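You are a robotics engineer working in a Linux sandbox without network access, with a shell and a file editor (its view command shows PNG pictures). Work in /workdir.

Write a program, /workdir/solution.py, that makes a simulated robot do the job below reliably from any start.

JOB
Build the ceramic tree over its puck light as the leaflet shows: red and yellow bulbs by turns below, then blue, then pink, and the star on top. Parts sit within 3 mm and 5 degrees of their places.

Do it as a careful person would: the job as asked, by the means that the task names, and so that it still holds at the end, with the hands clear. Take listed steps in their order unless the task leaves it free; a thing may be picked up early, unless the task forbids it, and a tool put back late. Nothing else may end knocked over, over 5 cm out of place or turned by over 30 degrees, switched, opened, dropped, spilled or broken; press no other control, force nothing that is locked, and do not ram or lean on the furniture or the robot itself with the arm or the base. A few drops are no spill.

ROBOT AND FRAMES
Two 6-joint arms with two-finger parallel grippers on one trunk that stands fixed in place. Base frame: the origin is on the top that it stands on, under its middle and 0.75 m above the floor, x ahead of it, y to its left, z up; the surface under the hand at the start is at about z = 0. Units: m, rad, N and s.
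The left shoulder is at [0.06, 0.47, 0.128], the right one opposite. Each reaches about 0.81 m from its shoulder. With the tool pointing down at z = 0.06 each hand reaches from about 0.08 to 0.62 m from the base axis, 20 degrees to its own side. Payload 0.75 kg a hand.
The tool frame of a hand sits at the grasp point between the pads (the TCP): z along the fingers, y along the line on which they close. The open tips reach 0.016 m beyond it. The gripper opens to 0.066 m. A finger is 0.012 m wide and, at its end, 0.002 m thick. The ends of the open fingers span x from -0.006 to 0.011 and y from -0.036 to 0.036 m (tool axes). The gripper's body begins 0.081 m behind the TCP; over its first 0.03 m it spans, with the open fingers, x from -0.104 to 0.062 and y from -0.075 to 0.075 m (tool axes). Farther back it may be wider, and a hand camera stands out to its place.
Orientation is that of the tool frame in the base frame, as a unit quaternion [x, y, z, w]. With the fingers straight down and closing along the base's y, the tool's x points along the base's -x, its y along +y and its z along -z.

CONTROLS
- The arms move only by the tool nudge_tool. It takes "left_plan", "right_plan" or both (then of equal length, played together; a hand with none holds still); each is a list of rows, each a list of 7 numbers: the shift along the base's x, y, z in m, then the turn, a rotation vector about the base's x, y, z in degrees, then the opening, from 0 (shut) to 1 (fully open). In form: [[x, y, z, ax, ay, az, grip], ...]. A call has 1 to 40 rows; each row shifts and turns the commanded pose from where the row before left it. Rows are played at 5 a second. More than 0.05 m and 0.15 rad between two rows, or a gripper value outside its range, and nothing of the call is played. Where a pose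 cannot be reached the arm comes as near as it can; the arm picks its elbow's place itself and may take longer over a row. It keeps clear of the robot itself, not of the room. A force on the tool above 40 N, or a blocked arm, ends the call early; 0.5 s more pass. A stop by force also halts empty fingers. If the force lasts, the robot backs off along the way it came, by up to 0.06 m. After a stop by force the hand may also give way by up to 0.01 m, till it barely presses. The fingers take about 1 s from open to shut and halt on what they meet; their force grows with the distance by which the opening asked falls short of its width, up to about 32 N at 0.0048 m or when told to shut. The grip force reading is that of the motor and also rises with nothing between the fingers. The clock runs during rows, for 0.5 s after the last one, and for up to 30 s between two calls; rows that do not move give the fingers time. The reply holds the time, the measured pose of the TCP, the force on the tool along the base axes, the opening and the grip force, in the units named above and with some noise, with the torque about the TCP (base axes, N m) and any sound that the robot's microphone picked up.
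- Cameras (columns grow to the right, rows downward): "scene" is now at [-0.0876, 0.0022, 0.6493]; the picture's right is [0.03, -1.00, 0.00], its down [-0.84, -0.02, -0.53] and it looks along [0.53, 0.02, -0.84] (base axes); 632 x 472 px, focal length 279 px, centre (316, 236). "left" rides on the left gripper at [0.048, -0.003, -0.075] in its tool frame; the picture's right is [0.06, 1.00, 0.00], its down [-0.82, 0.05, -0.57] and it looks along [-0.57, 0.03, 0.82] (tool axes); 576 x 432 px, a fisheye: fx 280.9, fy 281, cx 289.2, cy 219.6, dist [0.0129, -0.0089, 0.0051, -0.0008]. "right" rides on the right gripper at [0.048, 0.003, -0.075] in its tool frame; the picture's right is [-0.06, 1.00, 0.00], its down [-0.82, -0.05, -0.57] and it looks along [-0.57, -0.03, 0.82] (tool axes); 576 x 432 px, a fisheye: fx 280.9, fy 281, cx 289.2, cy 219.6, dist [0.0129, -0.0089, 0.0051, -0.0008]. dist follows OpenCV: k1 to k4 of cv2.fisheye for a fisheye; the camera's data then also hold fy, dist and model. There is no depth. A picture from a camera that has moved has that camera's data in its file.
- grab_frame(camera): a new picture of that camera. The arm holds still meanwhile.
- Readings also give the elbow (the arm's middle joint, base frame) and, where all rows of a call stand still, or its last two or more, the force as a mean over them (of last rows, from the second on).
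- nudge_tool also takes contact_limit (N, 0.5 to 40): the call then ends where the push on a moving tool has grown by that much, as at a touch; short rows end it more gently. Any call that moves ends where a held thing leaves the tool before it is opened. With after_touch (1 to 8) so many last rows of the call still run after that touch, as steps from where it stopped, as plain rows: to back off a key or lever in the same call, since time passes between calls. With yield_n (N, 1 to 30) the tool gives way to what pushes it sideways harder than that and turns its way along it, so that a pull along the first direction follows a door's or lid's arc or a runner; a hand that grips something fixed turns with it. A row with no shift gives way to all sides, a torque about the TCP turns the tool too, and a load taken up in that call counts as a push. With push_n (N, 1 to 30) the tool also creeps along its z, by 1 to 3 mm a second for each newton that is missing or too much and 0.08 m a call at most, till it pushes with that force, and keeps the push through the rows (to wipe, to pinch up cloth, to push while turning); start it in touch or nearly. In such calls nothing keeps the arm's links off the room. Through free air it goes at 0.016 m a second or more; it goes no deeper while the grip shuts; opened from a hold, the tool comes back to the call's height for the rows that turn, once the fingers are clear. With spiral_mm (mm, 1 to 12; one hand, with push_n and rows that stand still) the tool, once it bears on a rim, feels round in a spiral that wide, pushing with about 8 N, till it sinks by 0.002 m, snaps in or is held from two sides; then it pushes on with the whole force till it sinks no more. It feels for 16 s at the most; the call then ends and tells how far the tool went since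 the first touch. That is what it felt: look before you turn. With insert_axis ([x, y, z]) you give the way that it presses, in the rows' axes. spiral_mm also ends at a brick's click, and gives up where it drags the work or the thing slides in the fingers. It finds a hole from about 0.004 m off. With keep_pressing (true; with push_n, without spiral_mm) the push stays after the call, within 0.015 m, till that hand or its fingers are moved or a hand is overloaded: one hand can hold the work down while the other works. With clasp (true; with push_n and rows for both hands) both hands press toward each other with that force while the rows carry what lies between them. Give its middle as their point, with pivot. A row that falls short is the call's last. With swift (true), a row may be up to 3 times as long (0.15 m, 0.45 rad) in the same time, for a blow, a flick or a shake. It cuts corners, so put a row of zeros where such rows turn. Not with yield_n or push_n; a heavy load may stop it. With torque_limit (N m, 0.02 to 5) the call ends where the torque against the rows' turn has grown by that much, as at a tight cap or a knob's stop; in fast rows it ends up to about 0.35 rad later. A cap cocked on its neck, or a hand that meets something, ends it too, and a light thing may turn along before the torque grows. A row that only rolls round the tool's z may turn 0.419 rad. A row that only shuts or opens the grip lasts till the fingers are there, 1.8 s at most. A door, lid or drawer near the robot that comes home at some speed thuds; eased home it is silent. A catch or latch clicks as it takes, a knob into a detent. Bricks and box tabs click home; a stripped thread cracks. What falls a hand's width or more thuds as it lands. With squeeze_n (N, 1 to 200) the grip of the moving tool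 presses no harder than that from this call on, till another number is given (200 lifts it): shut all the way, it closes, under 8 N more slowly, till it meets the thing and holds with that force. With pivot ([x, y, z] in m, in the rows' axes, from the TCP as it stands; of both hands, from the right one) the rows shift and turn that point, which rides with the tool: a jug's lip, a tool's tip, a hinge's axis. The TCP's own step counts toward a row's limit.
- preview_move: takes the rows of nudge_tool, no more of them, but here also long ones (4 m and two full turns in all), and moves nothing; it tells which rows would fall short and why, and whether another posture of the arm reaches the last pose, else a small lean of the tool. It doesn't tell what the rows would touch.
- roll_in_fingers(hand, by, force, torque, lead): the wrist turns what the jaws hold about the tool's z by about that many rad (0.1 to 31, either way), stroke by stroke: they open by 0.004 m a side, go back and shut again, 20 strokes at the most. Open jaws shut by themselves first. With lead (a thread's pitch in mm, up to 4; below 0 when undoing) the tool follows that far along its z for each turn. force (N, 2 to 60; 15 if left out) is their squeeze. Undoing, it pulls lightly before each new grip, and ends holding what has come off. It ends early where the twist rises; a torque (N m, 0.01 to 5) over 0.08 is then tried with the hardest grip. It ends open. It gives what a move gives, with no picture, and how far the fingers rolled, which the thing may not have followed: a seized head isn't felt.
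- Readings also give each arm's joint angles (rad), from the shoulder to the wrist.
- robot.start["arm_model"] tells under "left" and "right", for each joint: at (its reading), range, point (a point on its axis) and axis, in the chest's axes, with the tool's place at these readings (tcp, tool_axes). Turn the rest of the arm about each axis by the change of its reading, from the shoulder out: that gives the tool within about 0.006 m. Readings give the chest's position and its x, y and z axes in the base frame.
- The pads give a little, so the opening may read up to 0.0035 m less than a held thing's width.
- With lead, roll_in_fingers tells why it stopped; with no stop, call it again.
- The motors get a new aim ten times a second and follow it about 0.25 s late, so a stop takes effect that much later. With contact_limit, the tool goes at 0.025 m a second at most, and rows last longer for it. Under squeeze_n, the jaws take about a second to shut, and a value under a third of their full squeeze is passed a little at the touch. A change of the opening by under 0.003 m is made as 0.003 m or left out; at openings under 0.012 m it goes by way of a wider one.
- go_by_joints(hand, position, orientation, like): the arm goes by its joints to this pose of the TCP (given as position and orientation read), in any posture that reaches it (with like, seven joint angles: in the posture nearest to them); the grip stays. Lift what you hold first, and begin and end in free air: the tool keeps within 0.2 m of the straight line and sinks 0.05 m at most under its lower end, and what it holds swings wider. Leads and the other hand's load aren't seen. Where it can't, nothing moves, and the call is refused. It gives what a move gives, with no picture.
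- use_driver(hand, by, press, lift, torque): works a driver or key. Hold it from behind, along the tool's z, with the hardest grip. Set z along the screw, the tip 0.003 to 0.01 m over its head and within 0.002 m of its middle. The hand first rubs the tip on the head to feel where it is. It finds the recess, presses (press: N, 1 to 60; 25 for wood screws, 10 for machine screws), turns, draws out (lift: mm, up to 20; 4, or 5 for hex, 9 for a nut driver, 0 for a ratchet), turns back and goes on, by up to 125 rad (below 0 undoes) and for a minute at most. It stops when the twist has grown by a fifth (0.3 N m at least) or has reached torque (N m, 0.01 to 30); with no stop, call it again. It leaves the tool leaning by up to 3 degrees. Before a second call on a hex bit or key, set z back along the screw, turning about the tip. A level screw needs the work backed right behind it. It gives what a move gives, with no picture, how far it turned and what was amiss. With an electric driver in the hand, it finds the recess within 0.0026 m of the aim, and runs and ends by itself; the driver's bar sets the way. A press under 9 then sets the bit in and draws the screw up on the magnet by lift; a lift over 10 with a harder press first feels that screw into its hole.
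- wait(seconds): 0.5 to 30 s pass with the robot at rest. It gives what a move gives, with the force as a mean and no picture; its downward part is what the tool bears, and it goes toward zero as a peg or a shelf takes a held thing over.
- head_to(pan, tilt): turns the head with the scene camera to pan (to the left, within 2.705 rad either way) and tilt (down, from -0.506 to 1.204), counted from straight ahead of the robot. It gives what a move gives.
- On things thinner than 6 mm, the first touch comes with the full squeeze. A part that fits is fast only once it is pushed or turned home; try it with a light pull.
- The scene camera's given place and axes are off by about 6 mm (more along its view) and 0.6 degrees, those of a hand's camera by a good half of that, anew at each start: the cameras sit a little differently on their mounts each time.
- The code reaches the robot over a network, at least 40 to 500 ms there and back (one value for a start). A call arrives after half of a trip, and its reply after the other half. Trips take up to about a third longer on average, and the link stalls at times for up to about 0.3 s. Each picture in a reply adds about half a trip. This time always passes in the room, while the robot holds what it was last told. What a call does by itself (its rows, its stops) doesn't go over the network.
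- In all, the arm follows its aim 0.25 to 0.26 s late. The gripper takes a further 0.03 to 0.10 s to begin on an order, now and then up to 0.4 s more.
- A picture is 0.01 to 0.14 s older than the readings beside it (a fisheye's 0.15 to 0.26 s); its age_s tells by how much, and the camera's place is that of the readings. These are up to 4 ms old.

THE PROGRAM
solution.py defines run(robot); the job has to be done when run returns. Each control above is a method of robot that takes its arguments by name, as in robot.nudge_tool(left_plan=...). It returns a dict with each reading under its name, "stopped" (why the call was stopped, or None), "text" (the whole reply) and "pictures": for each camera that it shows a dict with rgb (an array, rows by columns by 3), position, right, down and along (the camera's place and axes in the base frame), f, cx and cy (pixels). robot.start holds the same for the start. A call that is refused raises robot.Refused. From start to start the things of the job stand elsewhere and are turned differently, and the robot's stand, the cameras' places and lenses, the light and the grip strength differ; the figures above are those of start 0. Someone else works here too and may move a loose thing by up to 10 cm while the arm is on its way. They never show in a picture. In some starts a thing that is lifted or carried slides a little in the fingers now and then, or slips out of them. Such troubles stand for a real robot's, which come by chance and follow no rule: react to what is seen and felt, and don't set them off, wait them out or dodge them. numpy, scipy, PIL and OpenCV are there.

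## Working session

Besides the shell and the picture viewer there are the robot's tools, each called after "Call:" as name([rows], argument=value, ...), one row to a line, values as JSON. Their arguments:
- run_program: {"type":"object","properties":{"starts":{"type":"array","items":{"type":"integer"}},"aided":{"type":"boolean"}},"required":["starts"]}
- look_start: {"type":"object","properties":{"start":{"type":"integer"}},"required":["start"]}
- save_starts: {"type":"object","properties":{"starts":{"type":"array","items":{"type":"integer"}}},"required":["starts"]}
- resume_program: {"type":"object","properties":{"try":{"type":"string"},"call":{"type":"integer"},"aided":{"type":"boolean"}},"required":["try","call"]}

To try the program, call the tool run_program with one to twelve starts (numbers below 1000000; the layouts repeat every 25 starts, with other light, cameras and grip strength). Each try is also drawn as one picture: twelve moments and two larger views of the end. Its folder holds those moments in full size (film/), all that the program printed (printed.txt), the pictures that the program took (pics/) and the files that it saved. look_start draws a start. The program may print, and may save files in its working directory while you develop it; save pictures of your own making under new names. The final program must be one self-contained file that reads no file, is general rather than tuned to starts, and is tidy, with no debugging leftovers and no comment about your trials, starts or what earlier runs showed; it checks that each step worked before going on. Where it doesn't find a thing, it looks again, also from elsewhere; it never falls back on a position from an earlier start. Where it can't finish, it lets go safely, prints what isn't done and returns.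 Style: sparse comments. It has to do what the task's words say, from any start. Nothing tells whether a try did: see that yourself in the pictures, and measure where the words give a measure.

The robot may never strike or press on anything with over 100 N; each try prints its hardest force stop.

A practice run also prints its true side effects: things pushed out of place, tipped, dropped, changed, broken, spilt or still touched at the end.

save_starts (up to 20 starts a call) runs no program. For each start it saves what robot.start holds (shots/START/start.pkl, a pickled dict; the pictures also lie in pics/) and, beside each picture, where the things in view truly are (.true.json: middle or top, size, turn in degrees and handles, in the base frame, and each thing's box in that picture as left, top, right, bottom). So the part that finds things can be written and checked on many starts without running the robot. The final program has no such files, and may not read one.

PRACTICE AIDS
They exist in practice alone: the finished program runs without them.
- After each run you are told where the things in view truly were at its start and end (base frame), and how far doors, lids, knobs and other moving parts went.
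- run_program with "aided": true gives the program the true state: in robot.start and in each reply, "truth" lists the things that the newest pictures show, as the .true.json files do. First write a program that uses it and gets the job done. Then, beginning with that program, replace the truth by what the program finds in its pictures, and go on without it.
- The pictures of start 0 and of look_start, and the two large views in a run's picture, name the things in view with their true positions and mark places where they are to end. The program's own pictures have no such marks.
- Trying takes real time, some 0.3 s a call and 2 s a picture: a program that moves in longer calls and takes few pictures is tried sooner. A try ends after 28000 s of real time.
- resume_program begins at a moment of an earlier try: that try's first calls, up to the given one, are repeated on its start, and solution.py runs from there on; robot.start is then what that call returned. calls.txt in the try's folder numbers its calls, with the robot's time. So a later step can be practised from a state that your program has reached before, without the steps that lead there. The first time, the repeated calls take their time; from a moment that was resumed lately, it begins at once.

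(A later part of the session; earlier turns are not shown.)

```bash
cd /workdir; cat > truth.py <<'E'
import json,pickle
def things(i):
    out={}
    for c in ('scene','left','right'):
        for t in json.load(open(f'/workdir/shots/{i}/pics/000_{c}.true.json'))['things']:
            out[(t['name'],tuple(t['centre']))]=t
    return sorted(out.values(),key=lambda t:t['name'])
def start(i): return pickle.load(open(f'/workdir/shots/{i}/start.pkl','rb'))
E
python3 - <<'E'
from truth import *
names=set()
for i in range(20):
    s=start(i)
    print('---',i,s['left_position'],s['right_position'],s['head pan, tilt'],s['pictures']['scene']['position'],s['pictures']['scene']['f'], s['chest position'], s['arm_model']['left']['point'][0], s['arm_model']['right']['point'][0])
    for t in things(i):
        names.add(t['name'])
        if 'bulb' not in t['name'] or t['tilt']!=0: print('  ',t['name'],t['centre'],t['size'],t['yaw'],t['tilt'],t['foot_top_z'],[k for k in t if k not in('name','centre','size','yaw','tilt','foot_top_z','box')])
print(names)
E
```

```text
--- 0 [0.3968, 0.4697, 0.2987] [0.364, -0.3589, 0.3033] [0.03, 1.007] [-0.0876  0.0022  0.6493] 278.7 [-0.0, 0.0, 0.1279] [0.06, 0.47, -0.048] [0.06, -0.47, -0.048]
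   large tree tier [0.265, 0.294, 0.038] [0.157, 0.179, 0.075] -111.0 0 [0.0, 0.075] []
   medium tree tier [0.42, 0.092, 0.034] [0.127, 0.122, 0.067] -82.0 0 [0.0, 0.067] []
   puck light [0.191, -0.08, 0.018] [0.037, 0.037, 0.036] 66.0 0 [0.0, 0.036] []
   small tree tier [0.457, -0.14, 0.034] [0.083, 0.078, 0.068] 8.0 0 [0.0, 0.068] []
--- 1 [0.2894, 0.0219, 0.2208] [0.3282, -0.2996, 0.2917] [-0.059, 1.04] [-0.0901 -0.0042  0.647 ] 314.9 [-0.0, 0.0, 0.128] [0.06, 0.47, -0.048] [0.06, -0.47, -0.048]
   large tree tier [0.241, 0.259, 0.038] [0.157, 0.179, 0.075] 1.0 0 [0.0, 0.075] []
   medium tree tier [0.429, 0.087, 0.034] [0.127, 0.122, 0.067] -81.0 0 [0.0, 0.067] []
   puck light [0.172, -0.01, 0.018] [0.037, 0.037, 0.036] 140.0 0 [0.0, 0.036] []
   small tree tier [0.457, -0.075, 0.034] [0.083, 0.078, 0.068] 168.0 0 [0.0, 0.068] []
--- 2 [0.2905, 0.0055, 0.2203] [0.297, -0.2948, 0.3189] [0.009, 1.124] [-9.610e-02  6.000e-04  6.414e-01] 243.6 [-0.0, -0.0001, 0.128] [0.06, 0.47, -0.048] [0.06, -0.47, -0.048]
   large tree tier [0.394, 0.352, 0.038] [0.157, 0.179, 0.075] 15.0 0 [0.0, 0.075] []
   medium tree tier [0.416, 0.129, 0.034] [0.127, 0.122, 0.067] 2.0 0 [0.0, 0.067] []
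   puck light [0.212, 0.064, 0.018] [0.037, 0.037, 0.036] 48.0 0 [0.0, 0.036] []
   small tree tier [0.453, -0.057, 0.034] [0.083, 0.078, 0.068] 127.0 0 [0.0, 0.068] []
--- 3 [0.3538, 0.0342, 0.2228] [0.3144, -0.3872, 0.2711] [-0.271, 0.923] [-0.0851 -0.0208  0.6557] 245.6 [0.0002, 0.0001, 0.1281] [0.06, 0.47, -0.048] [0.06, -0.47, -0.048]
   large tree tier [0.211, 0.165, 0.038] [0.157, 0.179, 0.075] -90.0 0 [0.0, 0.075] []
   medium tree tier [0.41, 0.152, 0.034] [0.127, 0.122, 0.067] -130.0 0 [0.0, 0.067] []
   puck light [0.099, -0.125, 0.018] [0.037, 0.037, 0.036] -13.0 0 [0.0, 0.036] []
   red peg bulb [0.17, -0.324, 0.006] [0.013, 0.013, 0.037] -82.0 90 [-0.002, 0.014] []
   small tree tier [0.463, -0.141, 0.034] [0.083, 0.078, 0.068] 72.0 0 [0.0, 0.068] []
--- 4 [0.3534, 0.031, 0.2201] [0.2752, -0.2235, 0.324] [0.134, 1.028] [-0.0897  0.0095  0.6478] 250.6 [-0.0001, 0.0001, 0.128] [0.06, 0.47, -0.048] [0.06, -0.47, -0.048]
   blue peg bulb [0.17, -0.387, 0.006] [0.013, 0.013, 0.037] -51.0 90 [-0.002, 0.014] []
   large tree tier [0.28, 0.343, 0.038] [0.157, 0.179, 0.075] 113.0 0 [0.0, 0.075] []
   medium tree tier [0.301, 0.132, 0.034] [0.127, 0.122, 0.067] -64.0 0 [0.0, 0.067] []
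   puck light [0.084, -0.027, 0.018] [0.037, 0.037, 0.036] 31.0 0 [0.0, 0.036] []
   small tree tier [0.438, -0.11, 0.034] [0.083, 0.078, 0.068] -77.0 0 [0.0, 0.068] []
--- 5 [0.3438, 0.0849, 0.2207] [0.3146, -0.276, 0.2733] [-0.141, 0.923] [-0.083  -0.011   0.6556] 314.4 [0.0, -0.0, 0.128] [0.06, 0.47, -0.048] [0.06, -0.47, -0.048]
   large tree tier [0.217, 0.191, 0.038] [0.157, 0.179, 0.075] 156.0 0 [0.0, 0.075] []
   medium tree tier [0.42, 0.179, 0.034] [0.127, 0.122, 0.067] -75.0 0 [0.0, 0.067] []
   puck light [0.204, -0.033, 0.018] [0.037, 0.037, 0.036] -6.0 0 [0.0, 0.036] []
   small tree tier [0.481, -0.37, 0.034] [0.083, 0.078, 0.068] 111.0 0 [0.0, 0.068] []
--- 6 [0.2903, -0.002, 0.2227] [0.2836, -0.3084, 0.3529] [-0.061, 1.087] [-0.0934 -0.004   0.6438] 269.6 [0.0, -0.0, 0.128] [0.06, 0.47, -0.048] [0.06, -0.47, -0.048]
   large tree tier [0.245, 0.144, 0.038] [0.157, 0.179, 0.075] 0.0 0 [0.0, 0.075] []
   medium tree tier [0.418, 0.113, 0.034] [0.127, 0.122, 0.067] -73.0 0 [0.0, 0.067] []
   pink peg bulb [0.357, -0.263, 0.006] [0.013, 0.013, 0.037] 88.0 90 [-0.002, 0.014] []
   puck light [0.147, -0.118, 0.018] [0.037, 0.037, 0.036] -170.0 0 [0.0, 0.036] []
   small tree tier [0.448, -0.166, 0.034] [0.083, 0.078, 0.068] -47.0 0 [0.0, 0.068] []
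--- 7 [0.2899, -0.0038, 0.2201] [0.308, -0.2837, 0.3268] [-0.049, 1.054] [-0.0911 -0.0033  0.646 ] 275.1 [-0.0, -0.0, 0.128] [0.06, 0.47, -0.048] [0.06, -0.47, -0.048]
   blue peg bulb [0.123, -0.362, 0.006] [0.013, 0.013, 0.037] -4.0 90 [-0.002, 0.014] []
   large tree tier [0.181, 0.17, 0.038] [0.157, 0.179, 0.075] -125.0 0 [0.0, 0.075] []
   medium tree tier [0.405, 0.202, 0.034] [0.127, 0.122, 0.067] 74.0 0 [0.0, 0.067] []
   puck light [0.164, -0.099, 0.018] [0.037, 0.037, 0.036] 7.0 0 [0.0, 0.036] []
   small tree tier [0.455, -0.075, 0.034] [0.083, 0.078, 0.068] -78.0 0 [0.0, 0.068] []
   yellow peg bulb [0.336, -0.175, 0.006] [0.013, 0.013, 0.037] 89.0 90 [-0.002, 0.014] []
--- 8 [0.3433, 0.0878, 0.2577] [0.3729, -0.3136, 0.2232] [-0.059, 1.049] [-0.0906 -0.0041  0.6463] 237.6 [0.0, -0.0001, 0.1279] [0.06, 0.47, -0.048] [0.06, -0.47, -0.048]
   large tree tier [0.356, 0.321, 0.038] [0.157, 0.179, 0.075] 95.0 0 [0.0, 0.075] []
   medium tree tier [0.365, 0.129, 0.034] [0.127, 0.122, 0.067] -84.0 0 [0.0, 0.067] []
   puck light [0.221, 0.101, 0.018] [0.037, 0.037, 0.036] -61.0 0 [0.0, 0.036] []
   small tree tier [0.42, -0.251, 0.034] [0.083, 0.078, 0.068] 100.0 0 [0.0, 0.068] []
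--- 9 [0.2887, 0.0325, 0.2681] [0.3084, -0.2828, 0.3408] [-0.007, 1.155] [-9.840e-02 -5.000e-04  6.394e-01] 248.7 [0.0, -0.0001, 0.128] [0.06, 0.47, -0.048] [0.06, -0.47, -0.048]
   blue peg bulb [0.12, -0.347, 0.006] [0.013, 0.013, 0.037] 163.0 90 [-0.002, 0.014] []
   large tree tier [0.248, 0.252, 0.038] [0.157, 0.179, 0.075] 82.0 0 [0.0, 0.075] []
   medium tree tier [0.44, 0.086, 0.034] [0.127, 0.122, 0.067] -75.0 0 [0.0, 0.067] []
   puck light [0.186, -0.008, 0.018] [0.037, 0.037, 0.036] 96.0 0 [0.0, 0.036] []
   small tree tier [-0.003, -0.293, 0.034] [0.083, 0.078, 0.068] 138.0 0 [0.0, 0.068] []
--- 10 [0.3501, 0.0557, 0.2198] [0.2958, -0.1955, 0.2651] [0.082, 1.016] [-0.0885  0.0059  0.6487] 304.7 [0.0001, 0.0, 0.1279] [0.06, 0.47, -0.048] [0.06, -0.47, -0.048]
   large tree tier [0.26, 0.329, 0.038] [0.157, 0.179, 0.075] 122.0 0 [0.0, 0.075] []
   medium tree tier [0.401, 0.096, 0.034] [0.127, 0.122, 0.067] -90.0 0 [0.0, 0.067] []
   puck light [0.294, 0.122, 0.018] [0.037, 0.037, 0.036] -149.0 0 [0.0, 0.036] []
   small tree tier [0.184, -0.034, 0.034] [0.083, 0.078, 0.068] -178.0 0 [0.0, 0.068] []
--- 11 [0.3964, 0.4692, 0.2545] [0.3046, -0.3585, 0.2585] [-0.014, 1.012] [-0.088 -0.001  0.649] 308.4 [-0.0001, -0.0001, 0.128] [0.06, 0.47, -0.048] [0.06, -0.47, -0.048]
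   large tree tier [0.183, 0.278, 0.038] [0.157, 0.179, 0.075] 102.0 0 [0.0, 0.075] []
   medium tree tier [0.39, 0.086, 0.034] [0.127, 0.122, 0.067] -75.0 0 [0.0, 0.067] []
   puck light [0.144, -0.062, 0.018] [0.037, 0.037, 0.036] -128.0 0 [0.0, 0.036] []
   small tree tier [0.409, -0.223, 0.034] [0.083, 0.078, 0.068] 140.0 0 [0.0, 0.068] []
--- 12 [0.3509, 0.049, 0.2201] [0.3139, -0.2769, 0.3296] [0.017, 1.065] [-0.0916  0.0012  0.6453] 313.7 [0.0001, -0.0, 0.1281] [0.06, 0.47, -0.048] [0.06, -0.47, -0.048]
   large tree tier [0.188, 0.29, 0.038] [0.157, 0.179, 0.075] -80.0 0 [0.0, 0.075] []
   medium tree tier [0.423, 0.11, 0.034] [0.127, 0.122, 0.067] -75.0 0 [0.0, 0.067] []
   puck light [0.219, 0.108, 0.018] [0.037, 0.037, 0.036] -25.0 0 [0.0, 0.036] []
   small tree tier [0.17, -0.007, 0.034] [0.083, 0.078, 0.068] 75.0 0 [0.0, 0.068] []
--- 13 [0.2897, -0.0015, 0.2195] [0.3135, -0.2776, 0.2996] [0.08, 0.949] [-0.0842  0.0061  0.6536] 245.4 [-0.0001, 0.0002, 0.128] [0.06, 0.47, -0.048] [0.06, -0.47, -0.048]
   large tree tier [0.16, 0.166, 0.038] [0.157, 0.179, 0.075] 165.0 0 [0.0, 0.075] []
   medium tree tier [0.445, 0.098, 0.034] [0.127, 0.122, 0.067] -99.0 0 [0.0, 0.067] []
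   pink peg bulb [0.426, -0.253, 0.006] [0.013, 0.013, 0.037] 92.0 90 [-0.002, 0.014] []
   puck light [0.208, -0.124, 0.018] [0.037, 0.037, 0.036] 139.0 0 [0.0, 0.036] []
   small tree tier [0.488, -0.143, 0.034] [0.083, 0.078, 0.068] -75.0 0 [0.0, 0.068] []
--- 14 [0.2902, 0.0097, 0.2204] [0.2781, -0.2197, 0.3112] [0.021, 0.932] [-0.0828  0.0017  0.6549] 312.6 [0.0, 0.0001, 0.1281] [0.06, 0.47, -0.048] [0.06, -0.47, -0.048]
   large tree tier [0.235, 0.26, 0.038] [0.157, 0.179, 0.075] 103.0 0 [0.0, 0.075] []
   medium tree tier [0.44, 0.086, 0.034] [0.127, 0.122, 0.067] -75.0 0 [0.0, 0.067] []
   puck light [0.126, 0.015, 0.018] [0.037, 0.037, 0.036] 157.0 0 [0.0, 0.036] []
   small tree tier [0.44, -0.204, 0.034] [0.083, 0.078, 0.068] -75.0 0 [0.0, 0.068] []
   yellow peg bulb [0.351, -0.209, 0.006] [0.013, 0.013, 0.037] -103.0 90 [-0.003, 0.015] []
--- 15 [0.396, 0.4696, 0.2409] [0.3667, -0.4109, 0.246] [-0.068, 1.073] [-0.0925 -0.0046  0.6446] 322.2 [-0.0001, 0.0, 0.1282] [0.06, 0.47, -0.048] [0.06, -0.47, -0.048]
   large tree tier [0.214, 0.182, 0.038] [0.157, 0.179, 0.075] 99.0 0 [0.0, 0.075] []
   medium tree tier [0.421, 0.097, 0.034] [0.127, 0.122, 0.067] -62.0 0 [0.0, 0.067] []
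   puck light [0.131, 0.001, 0.018] [0.037, 0.037, 0.036] -11.0 0 [0.0, 0.036] []
   small tree tier [0.466, -0.292, 0.034] [0.083, 0.078, 0.068] -166.0 0 [0.0, 0.068] []
--- 16 [0.3525, 0.0392, 0.2203] [0.3374, -0.323, 0.3155] [-0.056, 1.019] [-0.0886 -0.004   0.6485] 316.9 [0.0001, 0.0003, 0.1281] [0.06, 0.47, -0.048] [0.06, -0.47, -0.048]
   large tree tier [0.229, 0.202, 0.038] [0.157, 0.179, 0.075] 113.0 0 [0.0, 0.075] []
   medium tree tier [0.44, 0.086, 0.034] [0.127, 0.122, 0.067] -75.0 0 [0.0, 0.067] []
   puck light [0.16, 0.02, 0.018] [0.037, 0.037, 0.036] 83.0 0 [0.0, 0.036] []
   small tree tier [0.404, -0.29, 0.034] [0.083, 0.078, 0.068] 105.0 0 [0.0, 0.068] []
--- 17 [0.3966, 0.4701, 0.2716] [0.3167, -0.4372, 0.2766] [-0.044, 0.922] [-0.0822 -0.0035  0.6557] 291.4 [-0.0001, -0.0, 0.1279] [0.06, 0.47, -0.048] [0.06, -0.47, -0.048]
   large tree tier [0.383, 0.203, 0.038] [0.157, 0.179, 0.075] -101.0 0 [0.0, 0.075] []
   medium tree tier [0.477, -0.26, 0.034] [0.127, 0.122, 0.067] -178.0 0 [0.0, 0.067] []
   puck light [0.193, -0.054, 0.018] [0.037, 0.037, 0.036] 115.0 0 [0.0, 0.036] []
   small tree tier [0.466, -0.494, 0.034] [0.083, 0.078, 0.068] 176.0 0 [0.0, 0.068] []
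--- 18 [0.353, 0.0323, 0.22] [0.4154, -0.3411, 0.2227] [0.005, 1.028] [-8.900e-02  4.000e-04  6.478e-01] 268.7 [-0.0, -0.0, 0.1279] [0.06, 0.47, -0.048] [0.06, -0.47, -0.048]
   large tree tier [0.156, 0.157, 0.038] [0.157, 0.179, 0.075] 168.0 0 [0.0, 0.075] []
   medium tree tier [0.393, 0.107, 0.034] [0.127, 0.122, 0.067] 179.0 0 [0.0, 0.067] []
   puck light [0.218, 0.006, 0.018] [0.037, 0.037, 0.036] -97.0 0 [0.0, 0.036] []
   small tree tier [0.127, -0.269, 0.034] [0.083, 0.078, 0.068] 37.0 0 [0.0, 0.068] []
--- 19 [0.3528, 0.0367, 0.2204] [0.3183, -0.2719, 0.2728] [0.136, 0.942] [-0.0842  0.0104  0.6541] 247.4 [-0.0, -0.0, 0.1281] [0.06, 0.47, -0.048] [0.06, -0.47, -0.048]
   large tree tier [0.188, 0.279, 0.038] [0.157, 0.179, 0.075] 87.0 0 [0.0, 0.075] []
   medium tree tier [0.405, 0.141, 0.034] [0.127, 0.122, 0.067] -121.0 0 [0.0, 0.067] []
   puck light [0.112, 0.024, 0.018] [0.037, 0.037, 0.036] -38.0 0 [0.0, 0.036] []
   small tree tier [0.432, -0.191, 0.034] [0.083, 0.078, 0.068] -118.0 0 [0.0, 0.068] []
{'puck light', 'large tree tier', 'red peg bulb', 'yellow peg bulb', 'medium tree tier', 'small tree tier', 'pink peg bulb', 'blue peg bulb'}
```

```bash
cd /workdir; python3 - <<'E'
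from truth import *
for i in range(20,30):
    s=start(i)
    print('---',i,s['left_position'],s['right_position'],s['head pan, tilt'],s['pictures']['scene']['f'])
    for t in things(i):
        if 'bulb' not in t['name'] or t['tilt']!=0: print('  ',t['name'],t['centre'],t['yaw'],t['tilt'])
E
python3 - <<'E'
import cv2,numpy as np
from truth import *
# top-down rectified views
def top(i,z=0.0):
    p=start(i)['pictures']['scene']
    s=0.0018
    xs=0.62-np.arange(400)*s; ys=0.5-np.arange(620)*s
    X,Y=np.meshgrid(xs,ys,indexing='ij')
    d=np.stack([X,Y,np.full_like(X,z)],-1)-p['position']
    u=p['cx']+p['f']*(d@p['right'])/(d@p['along']); v=p['cy']+p['f']*(d@p['down'])/(d@p['along'])
    im=cv2.remap(p['rgb'][...,::-1].copy(),u.astype('f4'),v.astype('f4'),cv2.INTER_CUBIC)
    cv2.putText(im,str(i),(5,25),0,0.8,(0,0,255),2)
    return im
for k,(a,b) in enumerate([(0,9),(9,18),(18,27)]):
    ims=[top(i) for i in range(a,b)]
    cv2.imwrite(f'v/top{k}.png',np.vstack([np.hstack(ims[j:j+3]) for j in (0,3,6)]))
E
```

```text
--- 20 [0.2898, 0.0209, 0.2418] [0.3359, -0.2497, 0.2801] [-0.023, 1.1] 297.8
   large tree tier [0.099, 0.171, 0.038] -19.0 0
   medium tree tier [0.413, 0.227, 0.034] 18.0 0
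   pink peg bulb [0.347, -0.221, 0.006] -103.0 90
   puck light [0.137, -0.123, 0.018] -121.0 0
   small tree tier [0.456, -0.158, 0.034] 9.0 0
--- 21 [0.2893, 0.0204, 0.2198] [0.2753, -0.3149, 0.3286] [-0.04, 0.916] 257.1
   blue peg bulb [0.264, -0.148, 0.006] -178.0 90
   large tree tier [0.403, 0.295, 0.038] 163.0 0
   medium tree tier [0.401, 0.103, 0.034] -88.0 0
   puck light [0.124, -0.014, 0.018] 13.0 0
   small tree tier [0.455, -0.149, 0.034] -109.0 0
   yellow peg bulb [0.344, -0.281, 0.006] -89.0 90
   yellow peg bulb [0.295, -0.15, 0.006] -179.0 90
--- 22 [0.3456, 0.0757, 0.2212] [0.3143, -0.1643, 0.2867] [-0.066, 1.028] 260.5
   large tree tier [0.221, 0.244, 0.038] 79.0 0
   medium tree tier [0.427, 0.142, 0.034] -84.0 0
   puck light [0.169, 0.089, 0.018] 126.0 0
   small tree tier [0.457, -0.064, 0.034] 162.0 0
--- 23 [0.3527, 0.0385, 0.2202] [0.3214, -0.2678, 0.2785] [-0.065, 1.025] 282.9
   blue peg bulb [0.2, -0.422, 0.006] 4.0 90
   large tree tier [0.315, 0.297, 0.038] -3.0 0
   medium tree tier [0.425, 0.11, 0.034] -73.0 0
   puck light [0.115, 0.077, 0.018] 46.0 0
   small tree tier [0.448, -0.171, 0.034] 110.0 0
   yellow peg bulb [0.353, -0.252, 0.006] 88.0 90
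--- 24 [0.3503, 0.0534, 0.2202] [0.2779, -0.2199, 0.3017] [0.093, 1.094] 321.4
   large tree tier [0.346, 0.302, 0.038] -104.0 0
   medium tree tier [0.429, 0.094, 0.034] -65.0 0
   puck light [0.133, 0.068, 0.018] -19.0 0
   small tree tier [0.448, -0.121, 0.034] 108.0 0
--- 25 [0.29, 0.0086, 0.2205] [0.3862, -0.3583, 0.2723] [0.002, 1.117] 259.7
   large tree tier [0.265, 0.294, 0.038] -111.0 0
   medium tree tier [0.42, 0.092, 0.034] -82.0 0
   puck light [0.191, -0.08, 0.018] 66.0 0
   small tree tier [0.457, -0.14, 0.034] 8.0 0
--- 26 [0.3529, 0.0363, 0.2208] [0.3333, -0.4107, 0.3089] [-0.028, 1.011] 323.6
   large tree tier [0.241, 0.259, 0.038] 1.0 0
   medium tree tier [0.429, 0.087, 0.034] -81.0 0
   puck light [0.172, -0.01, 0.018] 140.0 0
   small tree tier [0.457, -0.075, 0.034] 168.0 0
--- 27 [0.3528, 0.0371, 0.2204] [0.3573, -0.2806, 0.246] [-0.075, 0.93] 246.8
   large tree tier [0.394, 0.352, 0.038] 15.0 0
   medium tree tier [0.416, 0.129, 0.034] 2.0 0
   puck light [0.212, 0.064, 0.018] 48.0 0
   small tree tier [0.453, -0.057, 0.034] 127.0 0
--- 28 [0.2902, 0.0118, 0.2206] [0.3912, -0.3305, 0.2231] [-0.216, 1.124] 309.7
   large tree tier [0.211, 0.165, 0.038] -90.0 0
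   medium tree tier [0.41, 0.152, 0.034] -130.0 0
   puck light [0.099, -0.125, 0.018] -13.0 0
   red peg bulb [0.17, -0.324, 0.006] -82.0 90
   small tree tier [0.463, -0.141, 0.034] 72.0 0
--- 29 [0.3965, 0.4707, 0.2546] [0.422, -0.3869, 0.2582] [0.075, 0.92] 236.3
   blue peg bulb [0.17, -0.387, 0.006] -51.0 90
   large tree tier [0.28, 0.343, 0.038] 113.0 0
   medium tree tier [0.301, 0.132, 0.034] -64.0 0
   puck light [0.084, -0.027, 0.018] 31.0 0
   small tree tier [0.438, -0.11, 0.034] -77.0 0
```

View /workdir/v/top0.png

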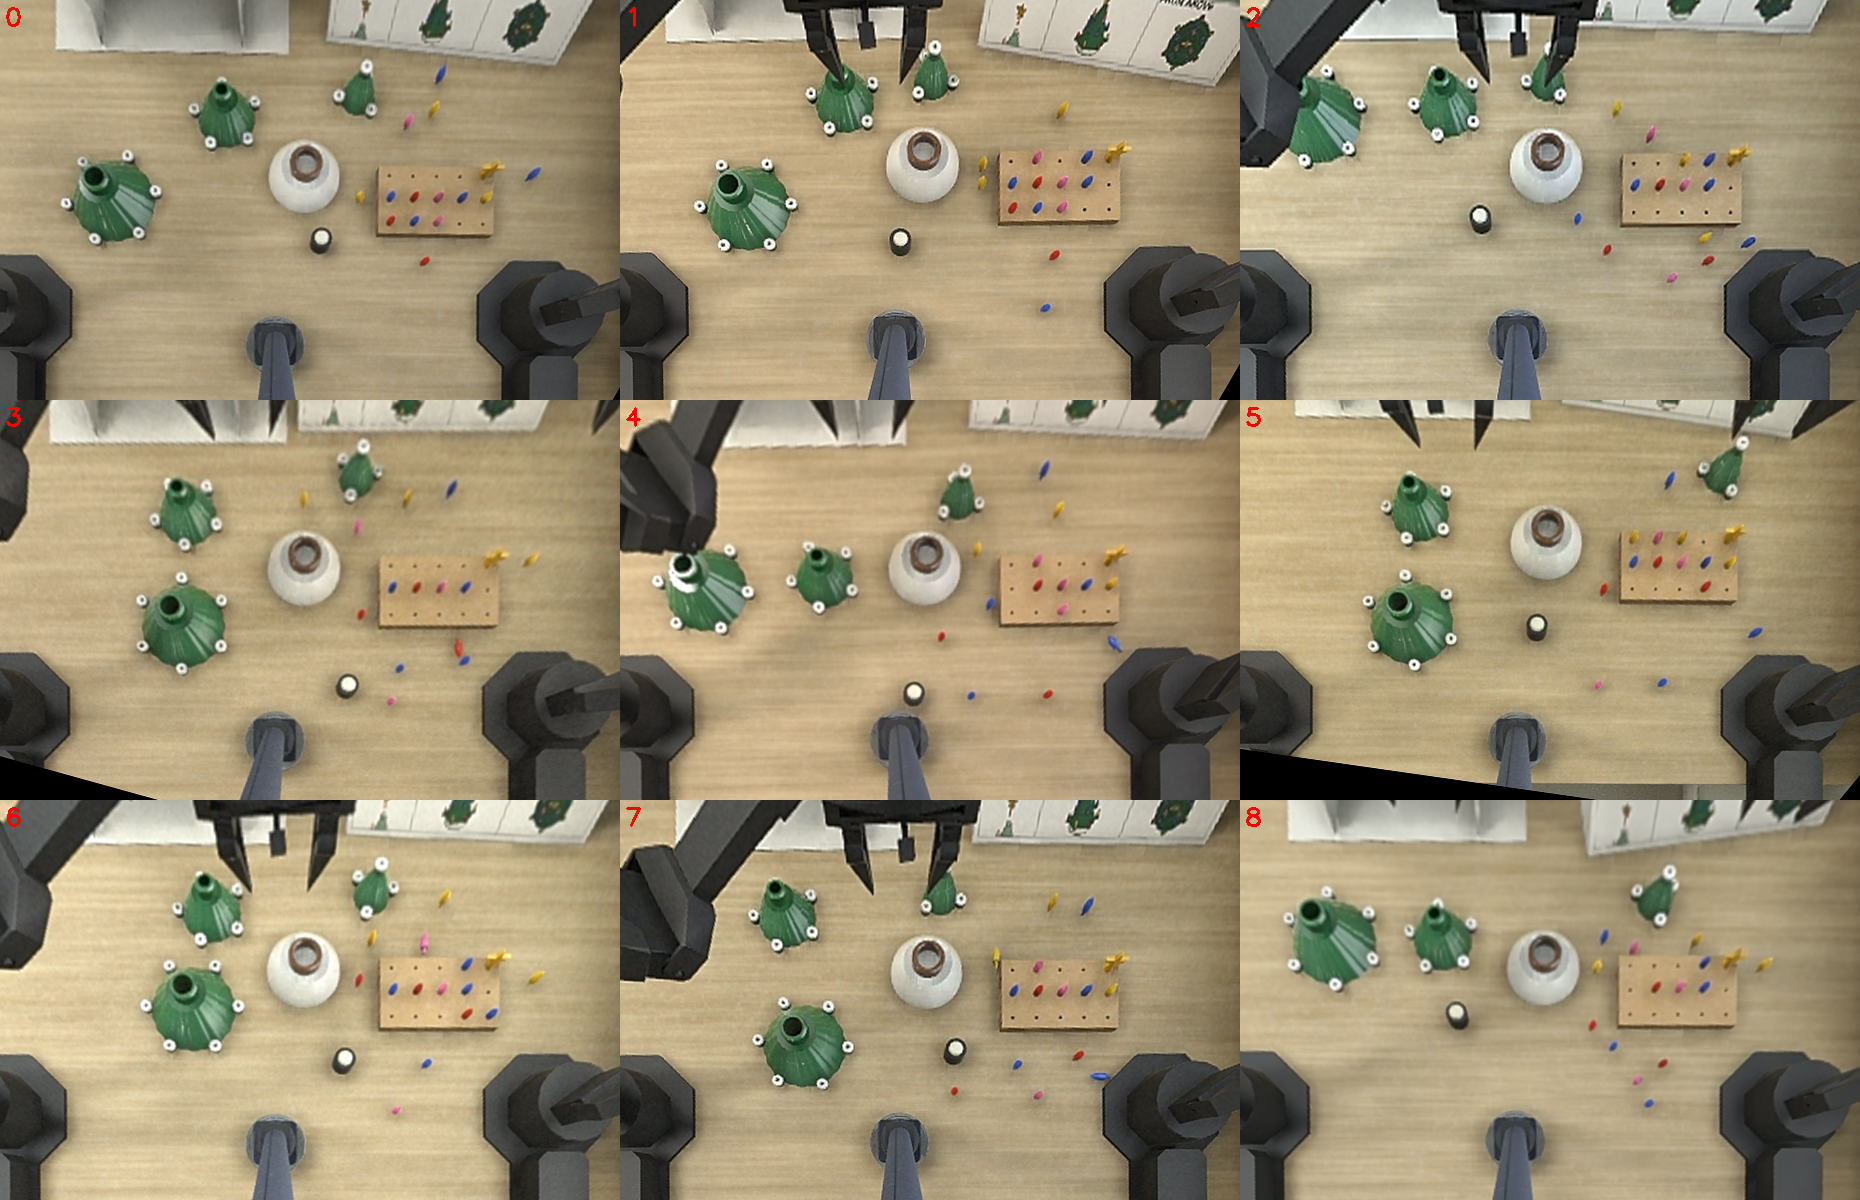

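View /workdir/v/top1.png

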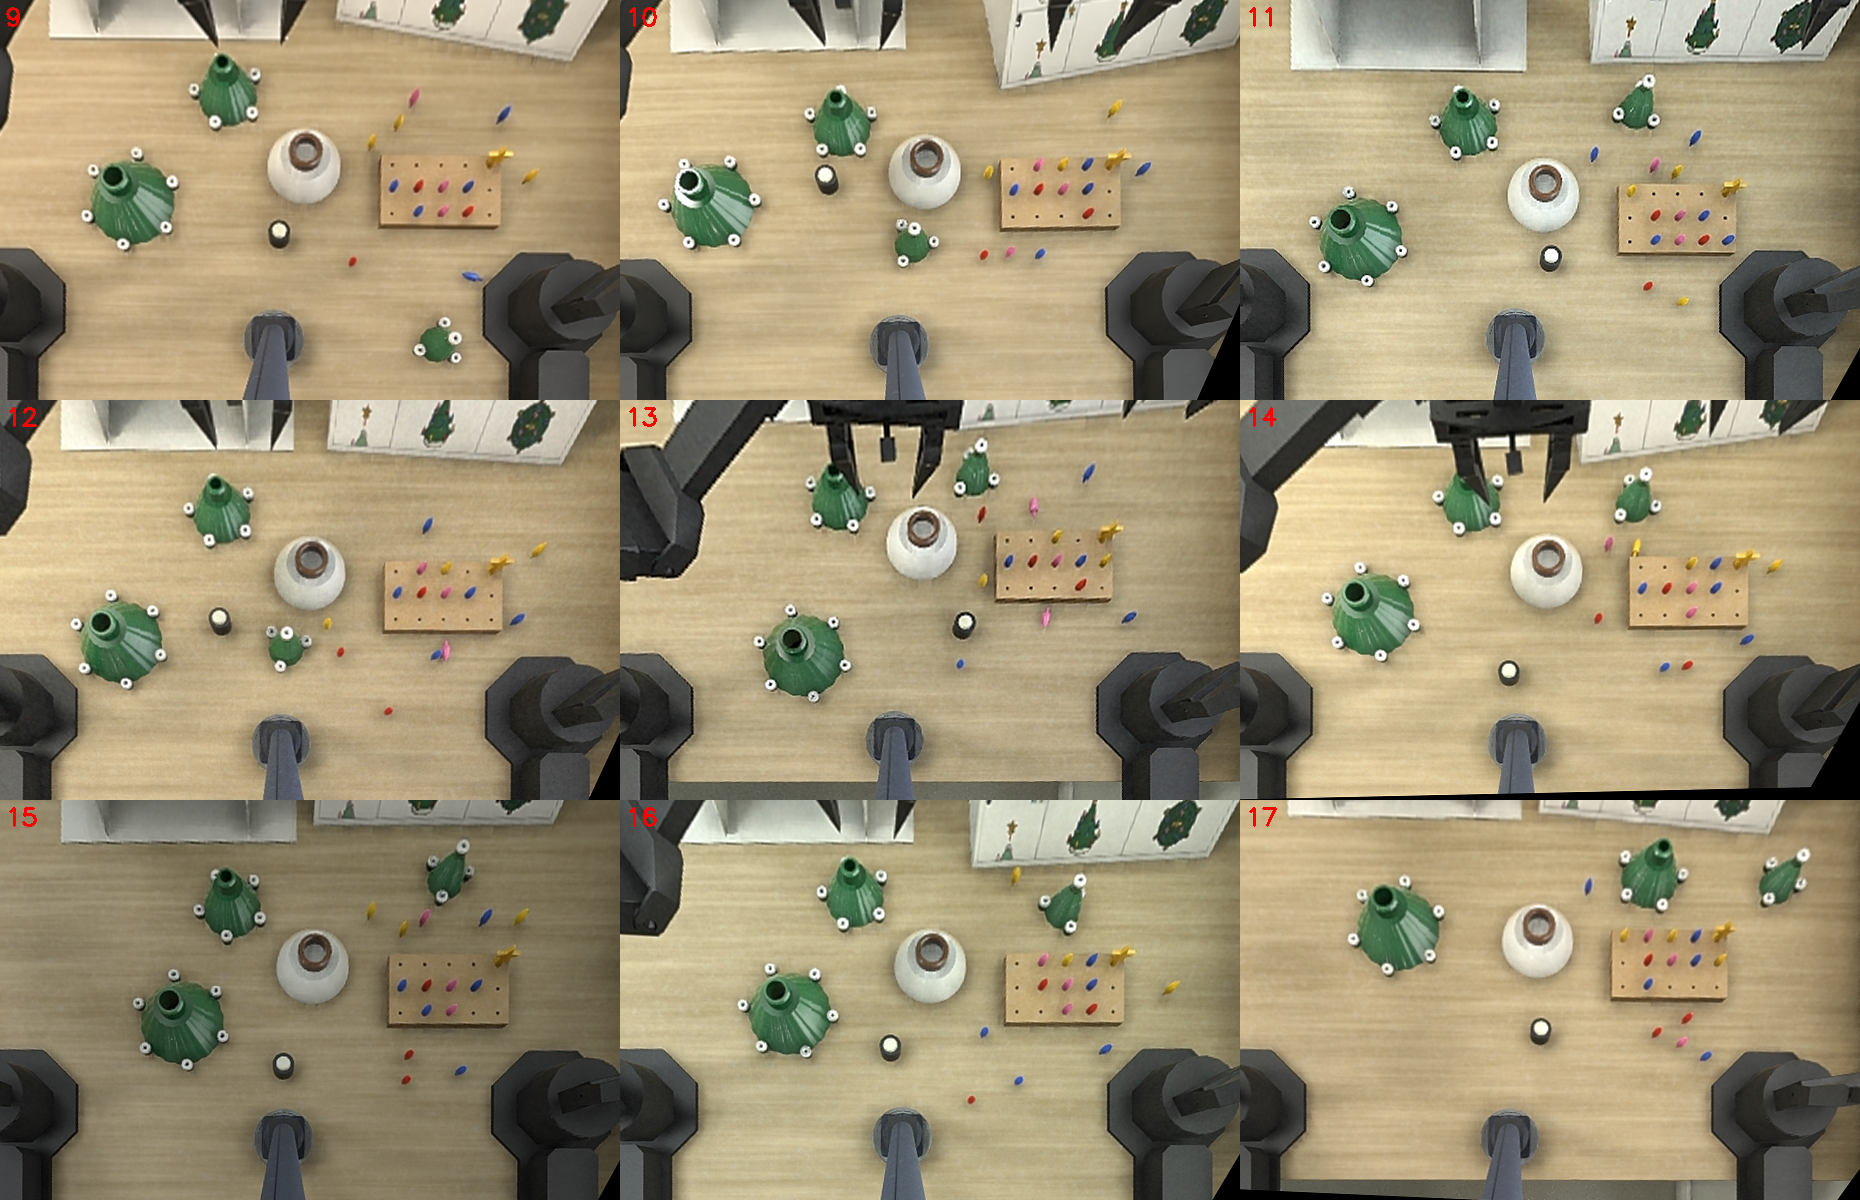

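View /workdir/v/top2.png

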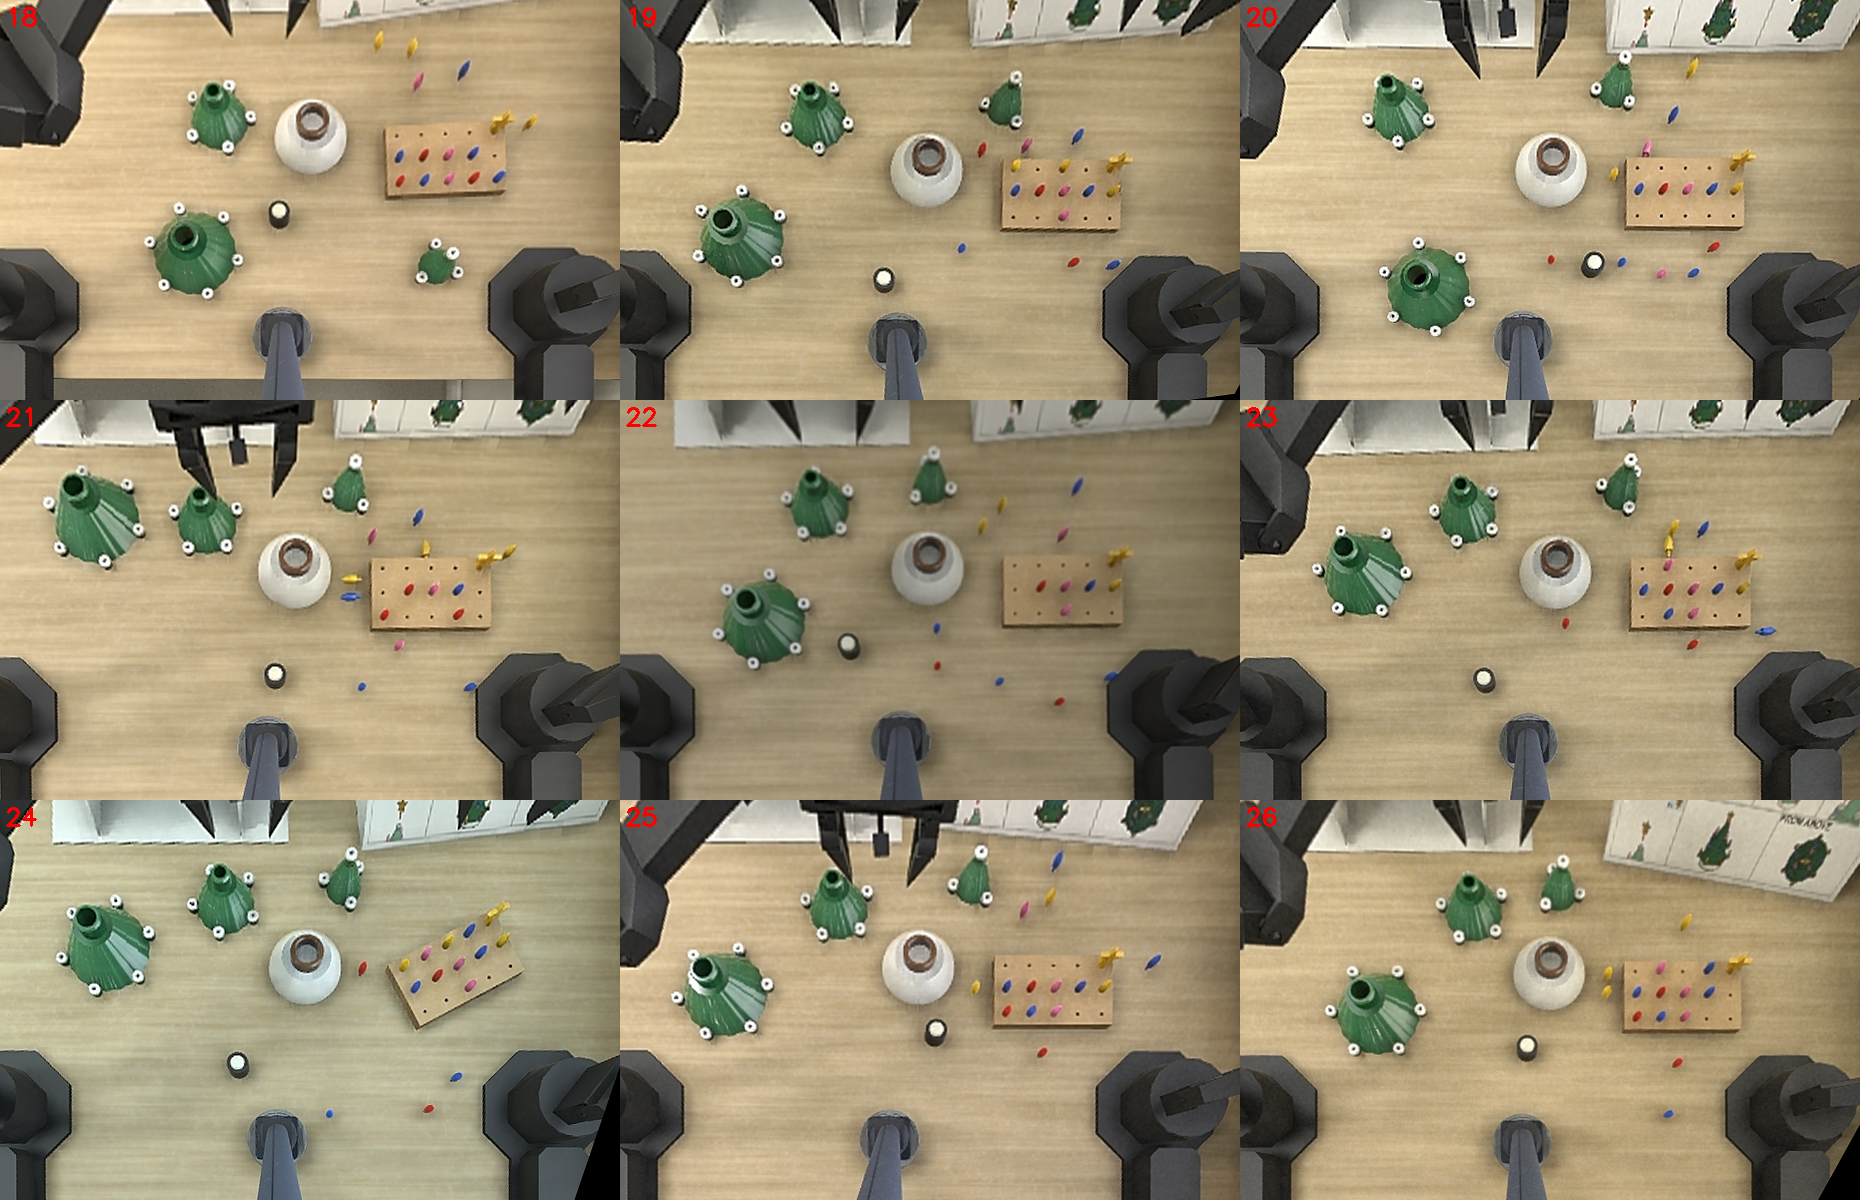

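```bash
cd /workdir; cat > solution.py <<'E'
import numpy as np, time, pickle
from scipy.spatial.transform import Rotation as Ro
def run(robot):
    s=robot.start
    print([k for k in dir(robot) if not k.startswith('_')])
    log=[]
    def show(r,tag):
        print(tag, r['time'], r['right_position'], np.round(Ro.from_quat(r['right_orientation']).as_euler('xyz',degrees=True),2), r['right_wrist_force'], r['right_gripper_width'], list(r.get('pictures',{})), r['stopped'])
    t=time.time()
    r=robot.nudge_tool(right_plan=[[0,0,0,0,0,0,1]]); print(r['text']); print(r.keys()); print(r.get('truth')); print(time.time()-t)
    show(r,'zero')
    r=robot.nudge_tool(right_plan=[[-0.02,0.02,-0.03,0,0,0,1]]*4); show(r,'mv')
    for i in range(3):
        r=robot.nudge_tool(right_plan=[[0,0,0,0,0,0,1]]); show(r,'zero')
    for i in range(6):
        r=robot.nudge_tool(right_plan=[[0.001,0,0,0,0,0,1]]); show(r,'+x')
    for i in range(6):
        r=robot.nudge_tool(right_plan=[[-0.001,0,0,0,0,0,1]]); show(r,'-x')
    r=robot.wait(seconds=1); show(r,'wait'); print(r['text'])
    r=robot.grab_frame(camera='right'); print(r['text']); print(r.keys())
    r=robot.preview_move(right_plan=[[0.6,0,0,0,0,0,1]]); print(r)
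    r=robot.head_to(pan=-0.2,tilt=1.1); print(r['text'], list(r['pictures']))
    r=robot.go_by_joints(hand='right',position=[0.3,-0.2,0.2],orientation=[0,1,0,0]); print(r['text'], list(r['pictures']))
    print(time.time()-t)
E
```

```text
(no output)
```

Call:
run_program(starts=[0], aided=true)

```text
start 0: the program ran to its end; ended at 26 s after 22 calls; force stops 0; side effects: none; picture: runs/004_start0/film.png
truly, at the start (base frame, m): puck light middle [0.191, -0.08, 0.018], turned 66.0 degrees; large tree tier middle [0.265, 0.294, 0.038], turned -111.0 degrees; red peg bulb middle [0.155, -0.265, 0.019], turned -27.0 degrees; yellow peg bulb middle [0.265, -0.369, 0.026], turned -90.0 degrees; red peg bulb middle [0.223, -0.201, 0.026], turned -90.0 degrees; yellow peg bulb middle [0.425, -0.279, 0.019], turned 86.0 degrees; red peg bulb middle [0.265, -0.243, 0.026], turned -90.0 degrees; yellow peg bulb middle [0.267, -0.148, 0.019], turned 176.0 degrees; medium tree tier middle [0.42, 0.092, 0.034], turned -82.0 degrees; blue peg bulb middle [0.223, -0.243, 0.026], turned -90.0 degrees; blue peg bulb middle [0.265, -0.327, 0.026], turned -90.0 degrees; blue peg bulb middle [0.487, -0.291, 0.019], turned -43.0 degrees; blue peg bulb middle [0.265, -0.201, 0.026], turned -90.0 degrees; blue peg bulb middle [0.313, -0.458, 0.019], turned 1.0 degrees; small tree tier middle [0.457, -0.14, 0.034], turned 8.0 degrees; pink peg bulb middle [0.402, -0.234, 0.019], turned 164.0 degrees
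truly, at the end (base frame, m): puck light middle [0.191, -0.08, 0.018], turned 66.0 degrees; large tree tier middle [0.265, 0.294, 0.038], turned -111.0 degrees; red peg bulb middle [0.155, -0.265, 0.019], turned -27.0 degrees; yellow peg bulb middle [0.265, -0.369, 0.026], turned -90.0 degrees; red peg bulb middle [0.223, -0.201, 0.026], turned -90.0 degrees; yellow peg bulb middle [0.425, -0.279, 0.019], turned 86.0 degrees; red peg bulb middle [0.265, -0.243, 0.026], turned -90.0 degrees; yellow peg bulb middle [0.267, -0.148, 0.019], turned 176.0 degrees; medium tree tier middle [0.42, 0.092, 0.034], turned -82.0 degrees; blue peg bulb middle [0.223, -0.243, 0.026], turned -90.0 degrees; blue peg bulb middle [0.265, -0.327, 0.026], turned -90.0 degrees; blue peg bulb middle [0.487, -0.291, 0.019], turned -43.0 degrees; blue peg bulb middle [0.265, -0.201, 0.026], turned -90.0 degrees; blue peg bulb middle [0.313, -0.458, 0.019], turned 1.0 degrees; small tree tier middle [0.457, -0.14, 0.034], turned 8.0 degrees; pink peg bulb middle [0.402, -0.234, 0.019], turned 164.0 degrees
z': [0.007, 0.044]}, {'name': 'blue peg bulb', 'centre': [0.265, -0.327, 0.026], 'size': [0.013, 0.013, 0.037], 'yaw': -90.0, 'tilt': 0, 'foot_top_z': [0.007, 0.044]}, {'name': 'blue peg bulb', 'centre': [0.487, -0.291, 0.019], 'size': [0.013, 0.013, 0.037], 'yaw': -43.0, 'tilt': 0, 'foot_top_z': [0.0, 0.037]}, {'name': 'blue peg bulb', 'centre': [0.265, -0.201, 0.026], 'size': [0.013, 0.013, 0.037], 'yaw': -90.0, 'tilt': 0, 'foot_top_z': [0.007, 0.044]}, {'name': 'blue peg bulb', 'centre': [0.313, -0.458, 0.019], 'size': [0.013, 0.013, 0.037], 'yaw': 1.0, 'tilt': 0, 'foot_top_z': [0.0, 0.037]}, {'name': 'small tree tier', 'centre': [0.457, -0.14, 0.034], 'size': [0.083, 0.078, 0.068], 'yaw':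 8.0, 'tilt': 0, 'foot_top_z': [0.0, 0.068]}, {'name': 'pink peg bulb', 'centre': [0.402, -0.234, 0.019], 'size': [0.013, 0.013, 0.037], 'yaw': 164.0, 'tilt': 0, 'foot_top_z': [0.0, 0.037]}], 'pictures': {}}
time: 24.1
left_position: [0.3968, 0.4698, 0.2988]
left_orientation: [-0.001, 1.0, 0.001, -0.004]
left_wrist_force: [0.4, 0.9, 0.1]
left_wrist_torque: [-0.03, -0.01, -0.02]
left_gripper_width: 0.0661
left_gripper_force: 0.2
left_joint angles: [0.002, -0.044, 0.0, 1.384, -0.002, 1.81, 0.003]
left_elbow: [0.1061, 0.47, 0.4301]
right_position: [0.2846, -0.2793, 0.1804]
right_orientation: [-0.002, 1.0, -0.005, -0.005]
right_wrist_force: [1.9, 1.3, 0.5]
right_wrist_torque: [0.03, -0.04, 0.02]
right_gripper_width: 0.0661
right_gripper_force: 0.1
right_joint angles: [0.705, -0.188, 0.0, 1.939, 0.0, 1.407, 0.702]
right_elbow: [0.062, -0.468, 0.4338]
chest position: [-0.0, 0.0, 0.1279]
chest axes: [[1.0, 0.0, 0.0], [0.0, 1.0, 0.0], [0.0, 0.0, 1.0]]
head pan, tilt: [-0.199, 1.101] []
time: 25.7
left_position: [0.3968, 0.4698, 0.2988]
left_orientation: [-0.001, 1.0, 0.001, -0.004]
left_wrist_force: [-0.3, 0.4, 0.1]
left_wrist_torque: [-0.01, -0.03, -0.01]
left_gripper_width: 0.0661
left_gripper_force: 0.1
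left_joint angles: [0.002, -0.044, 0.0, 1.384, -0.002, 1.81, 0.003]
left_elbow: [0.1061, 0.47, 0.4301]
right_position: [0.2992, -0.2037, 0.195]
right_orientation: [-0.002, 1.0, -0.003, -0.003]
right_wrist_force: [-1.5, -3.2, -1.5]
right_wrist_torque: [0.06, -0.09, 0.01]
right_gripper_width: 0.0661
right_gripper_force: 0.1
right_joint angles: [0.838, 0.005, 0.0, 1.676, 0.002, 1.468, 0.834]
right_elbow: [0.101, -0.425, 0.428]
chest position: [-0.0, 0.0, 0.1279]
chest axes: [[1.0, 0.0, 0.0], [0.0, 1.0, 0.0], [0.0, 0.0, 1.0]]
head pan, tilt: [-0.199, 1.101] []
19.65025043487549
```

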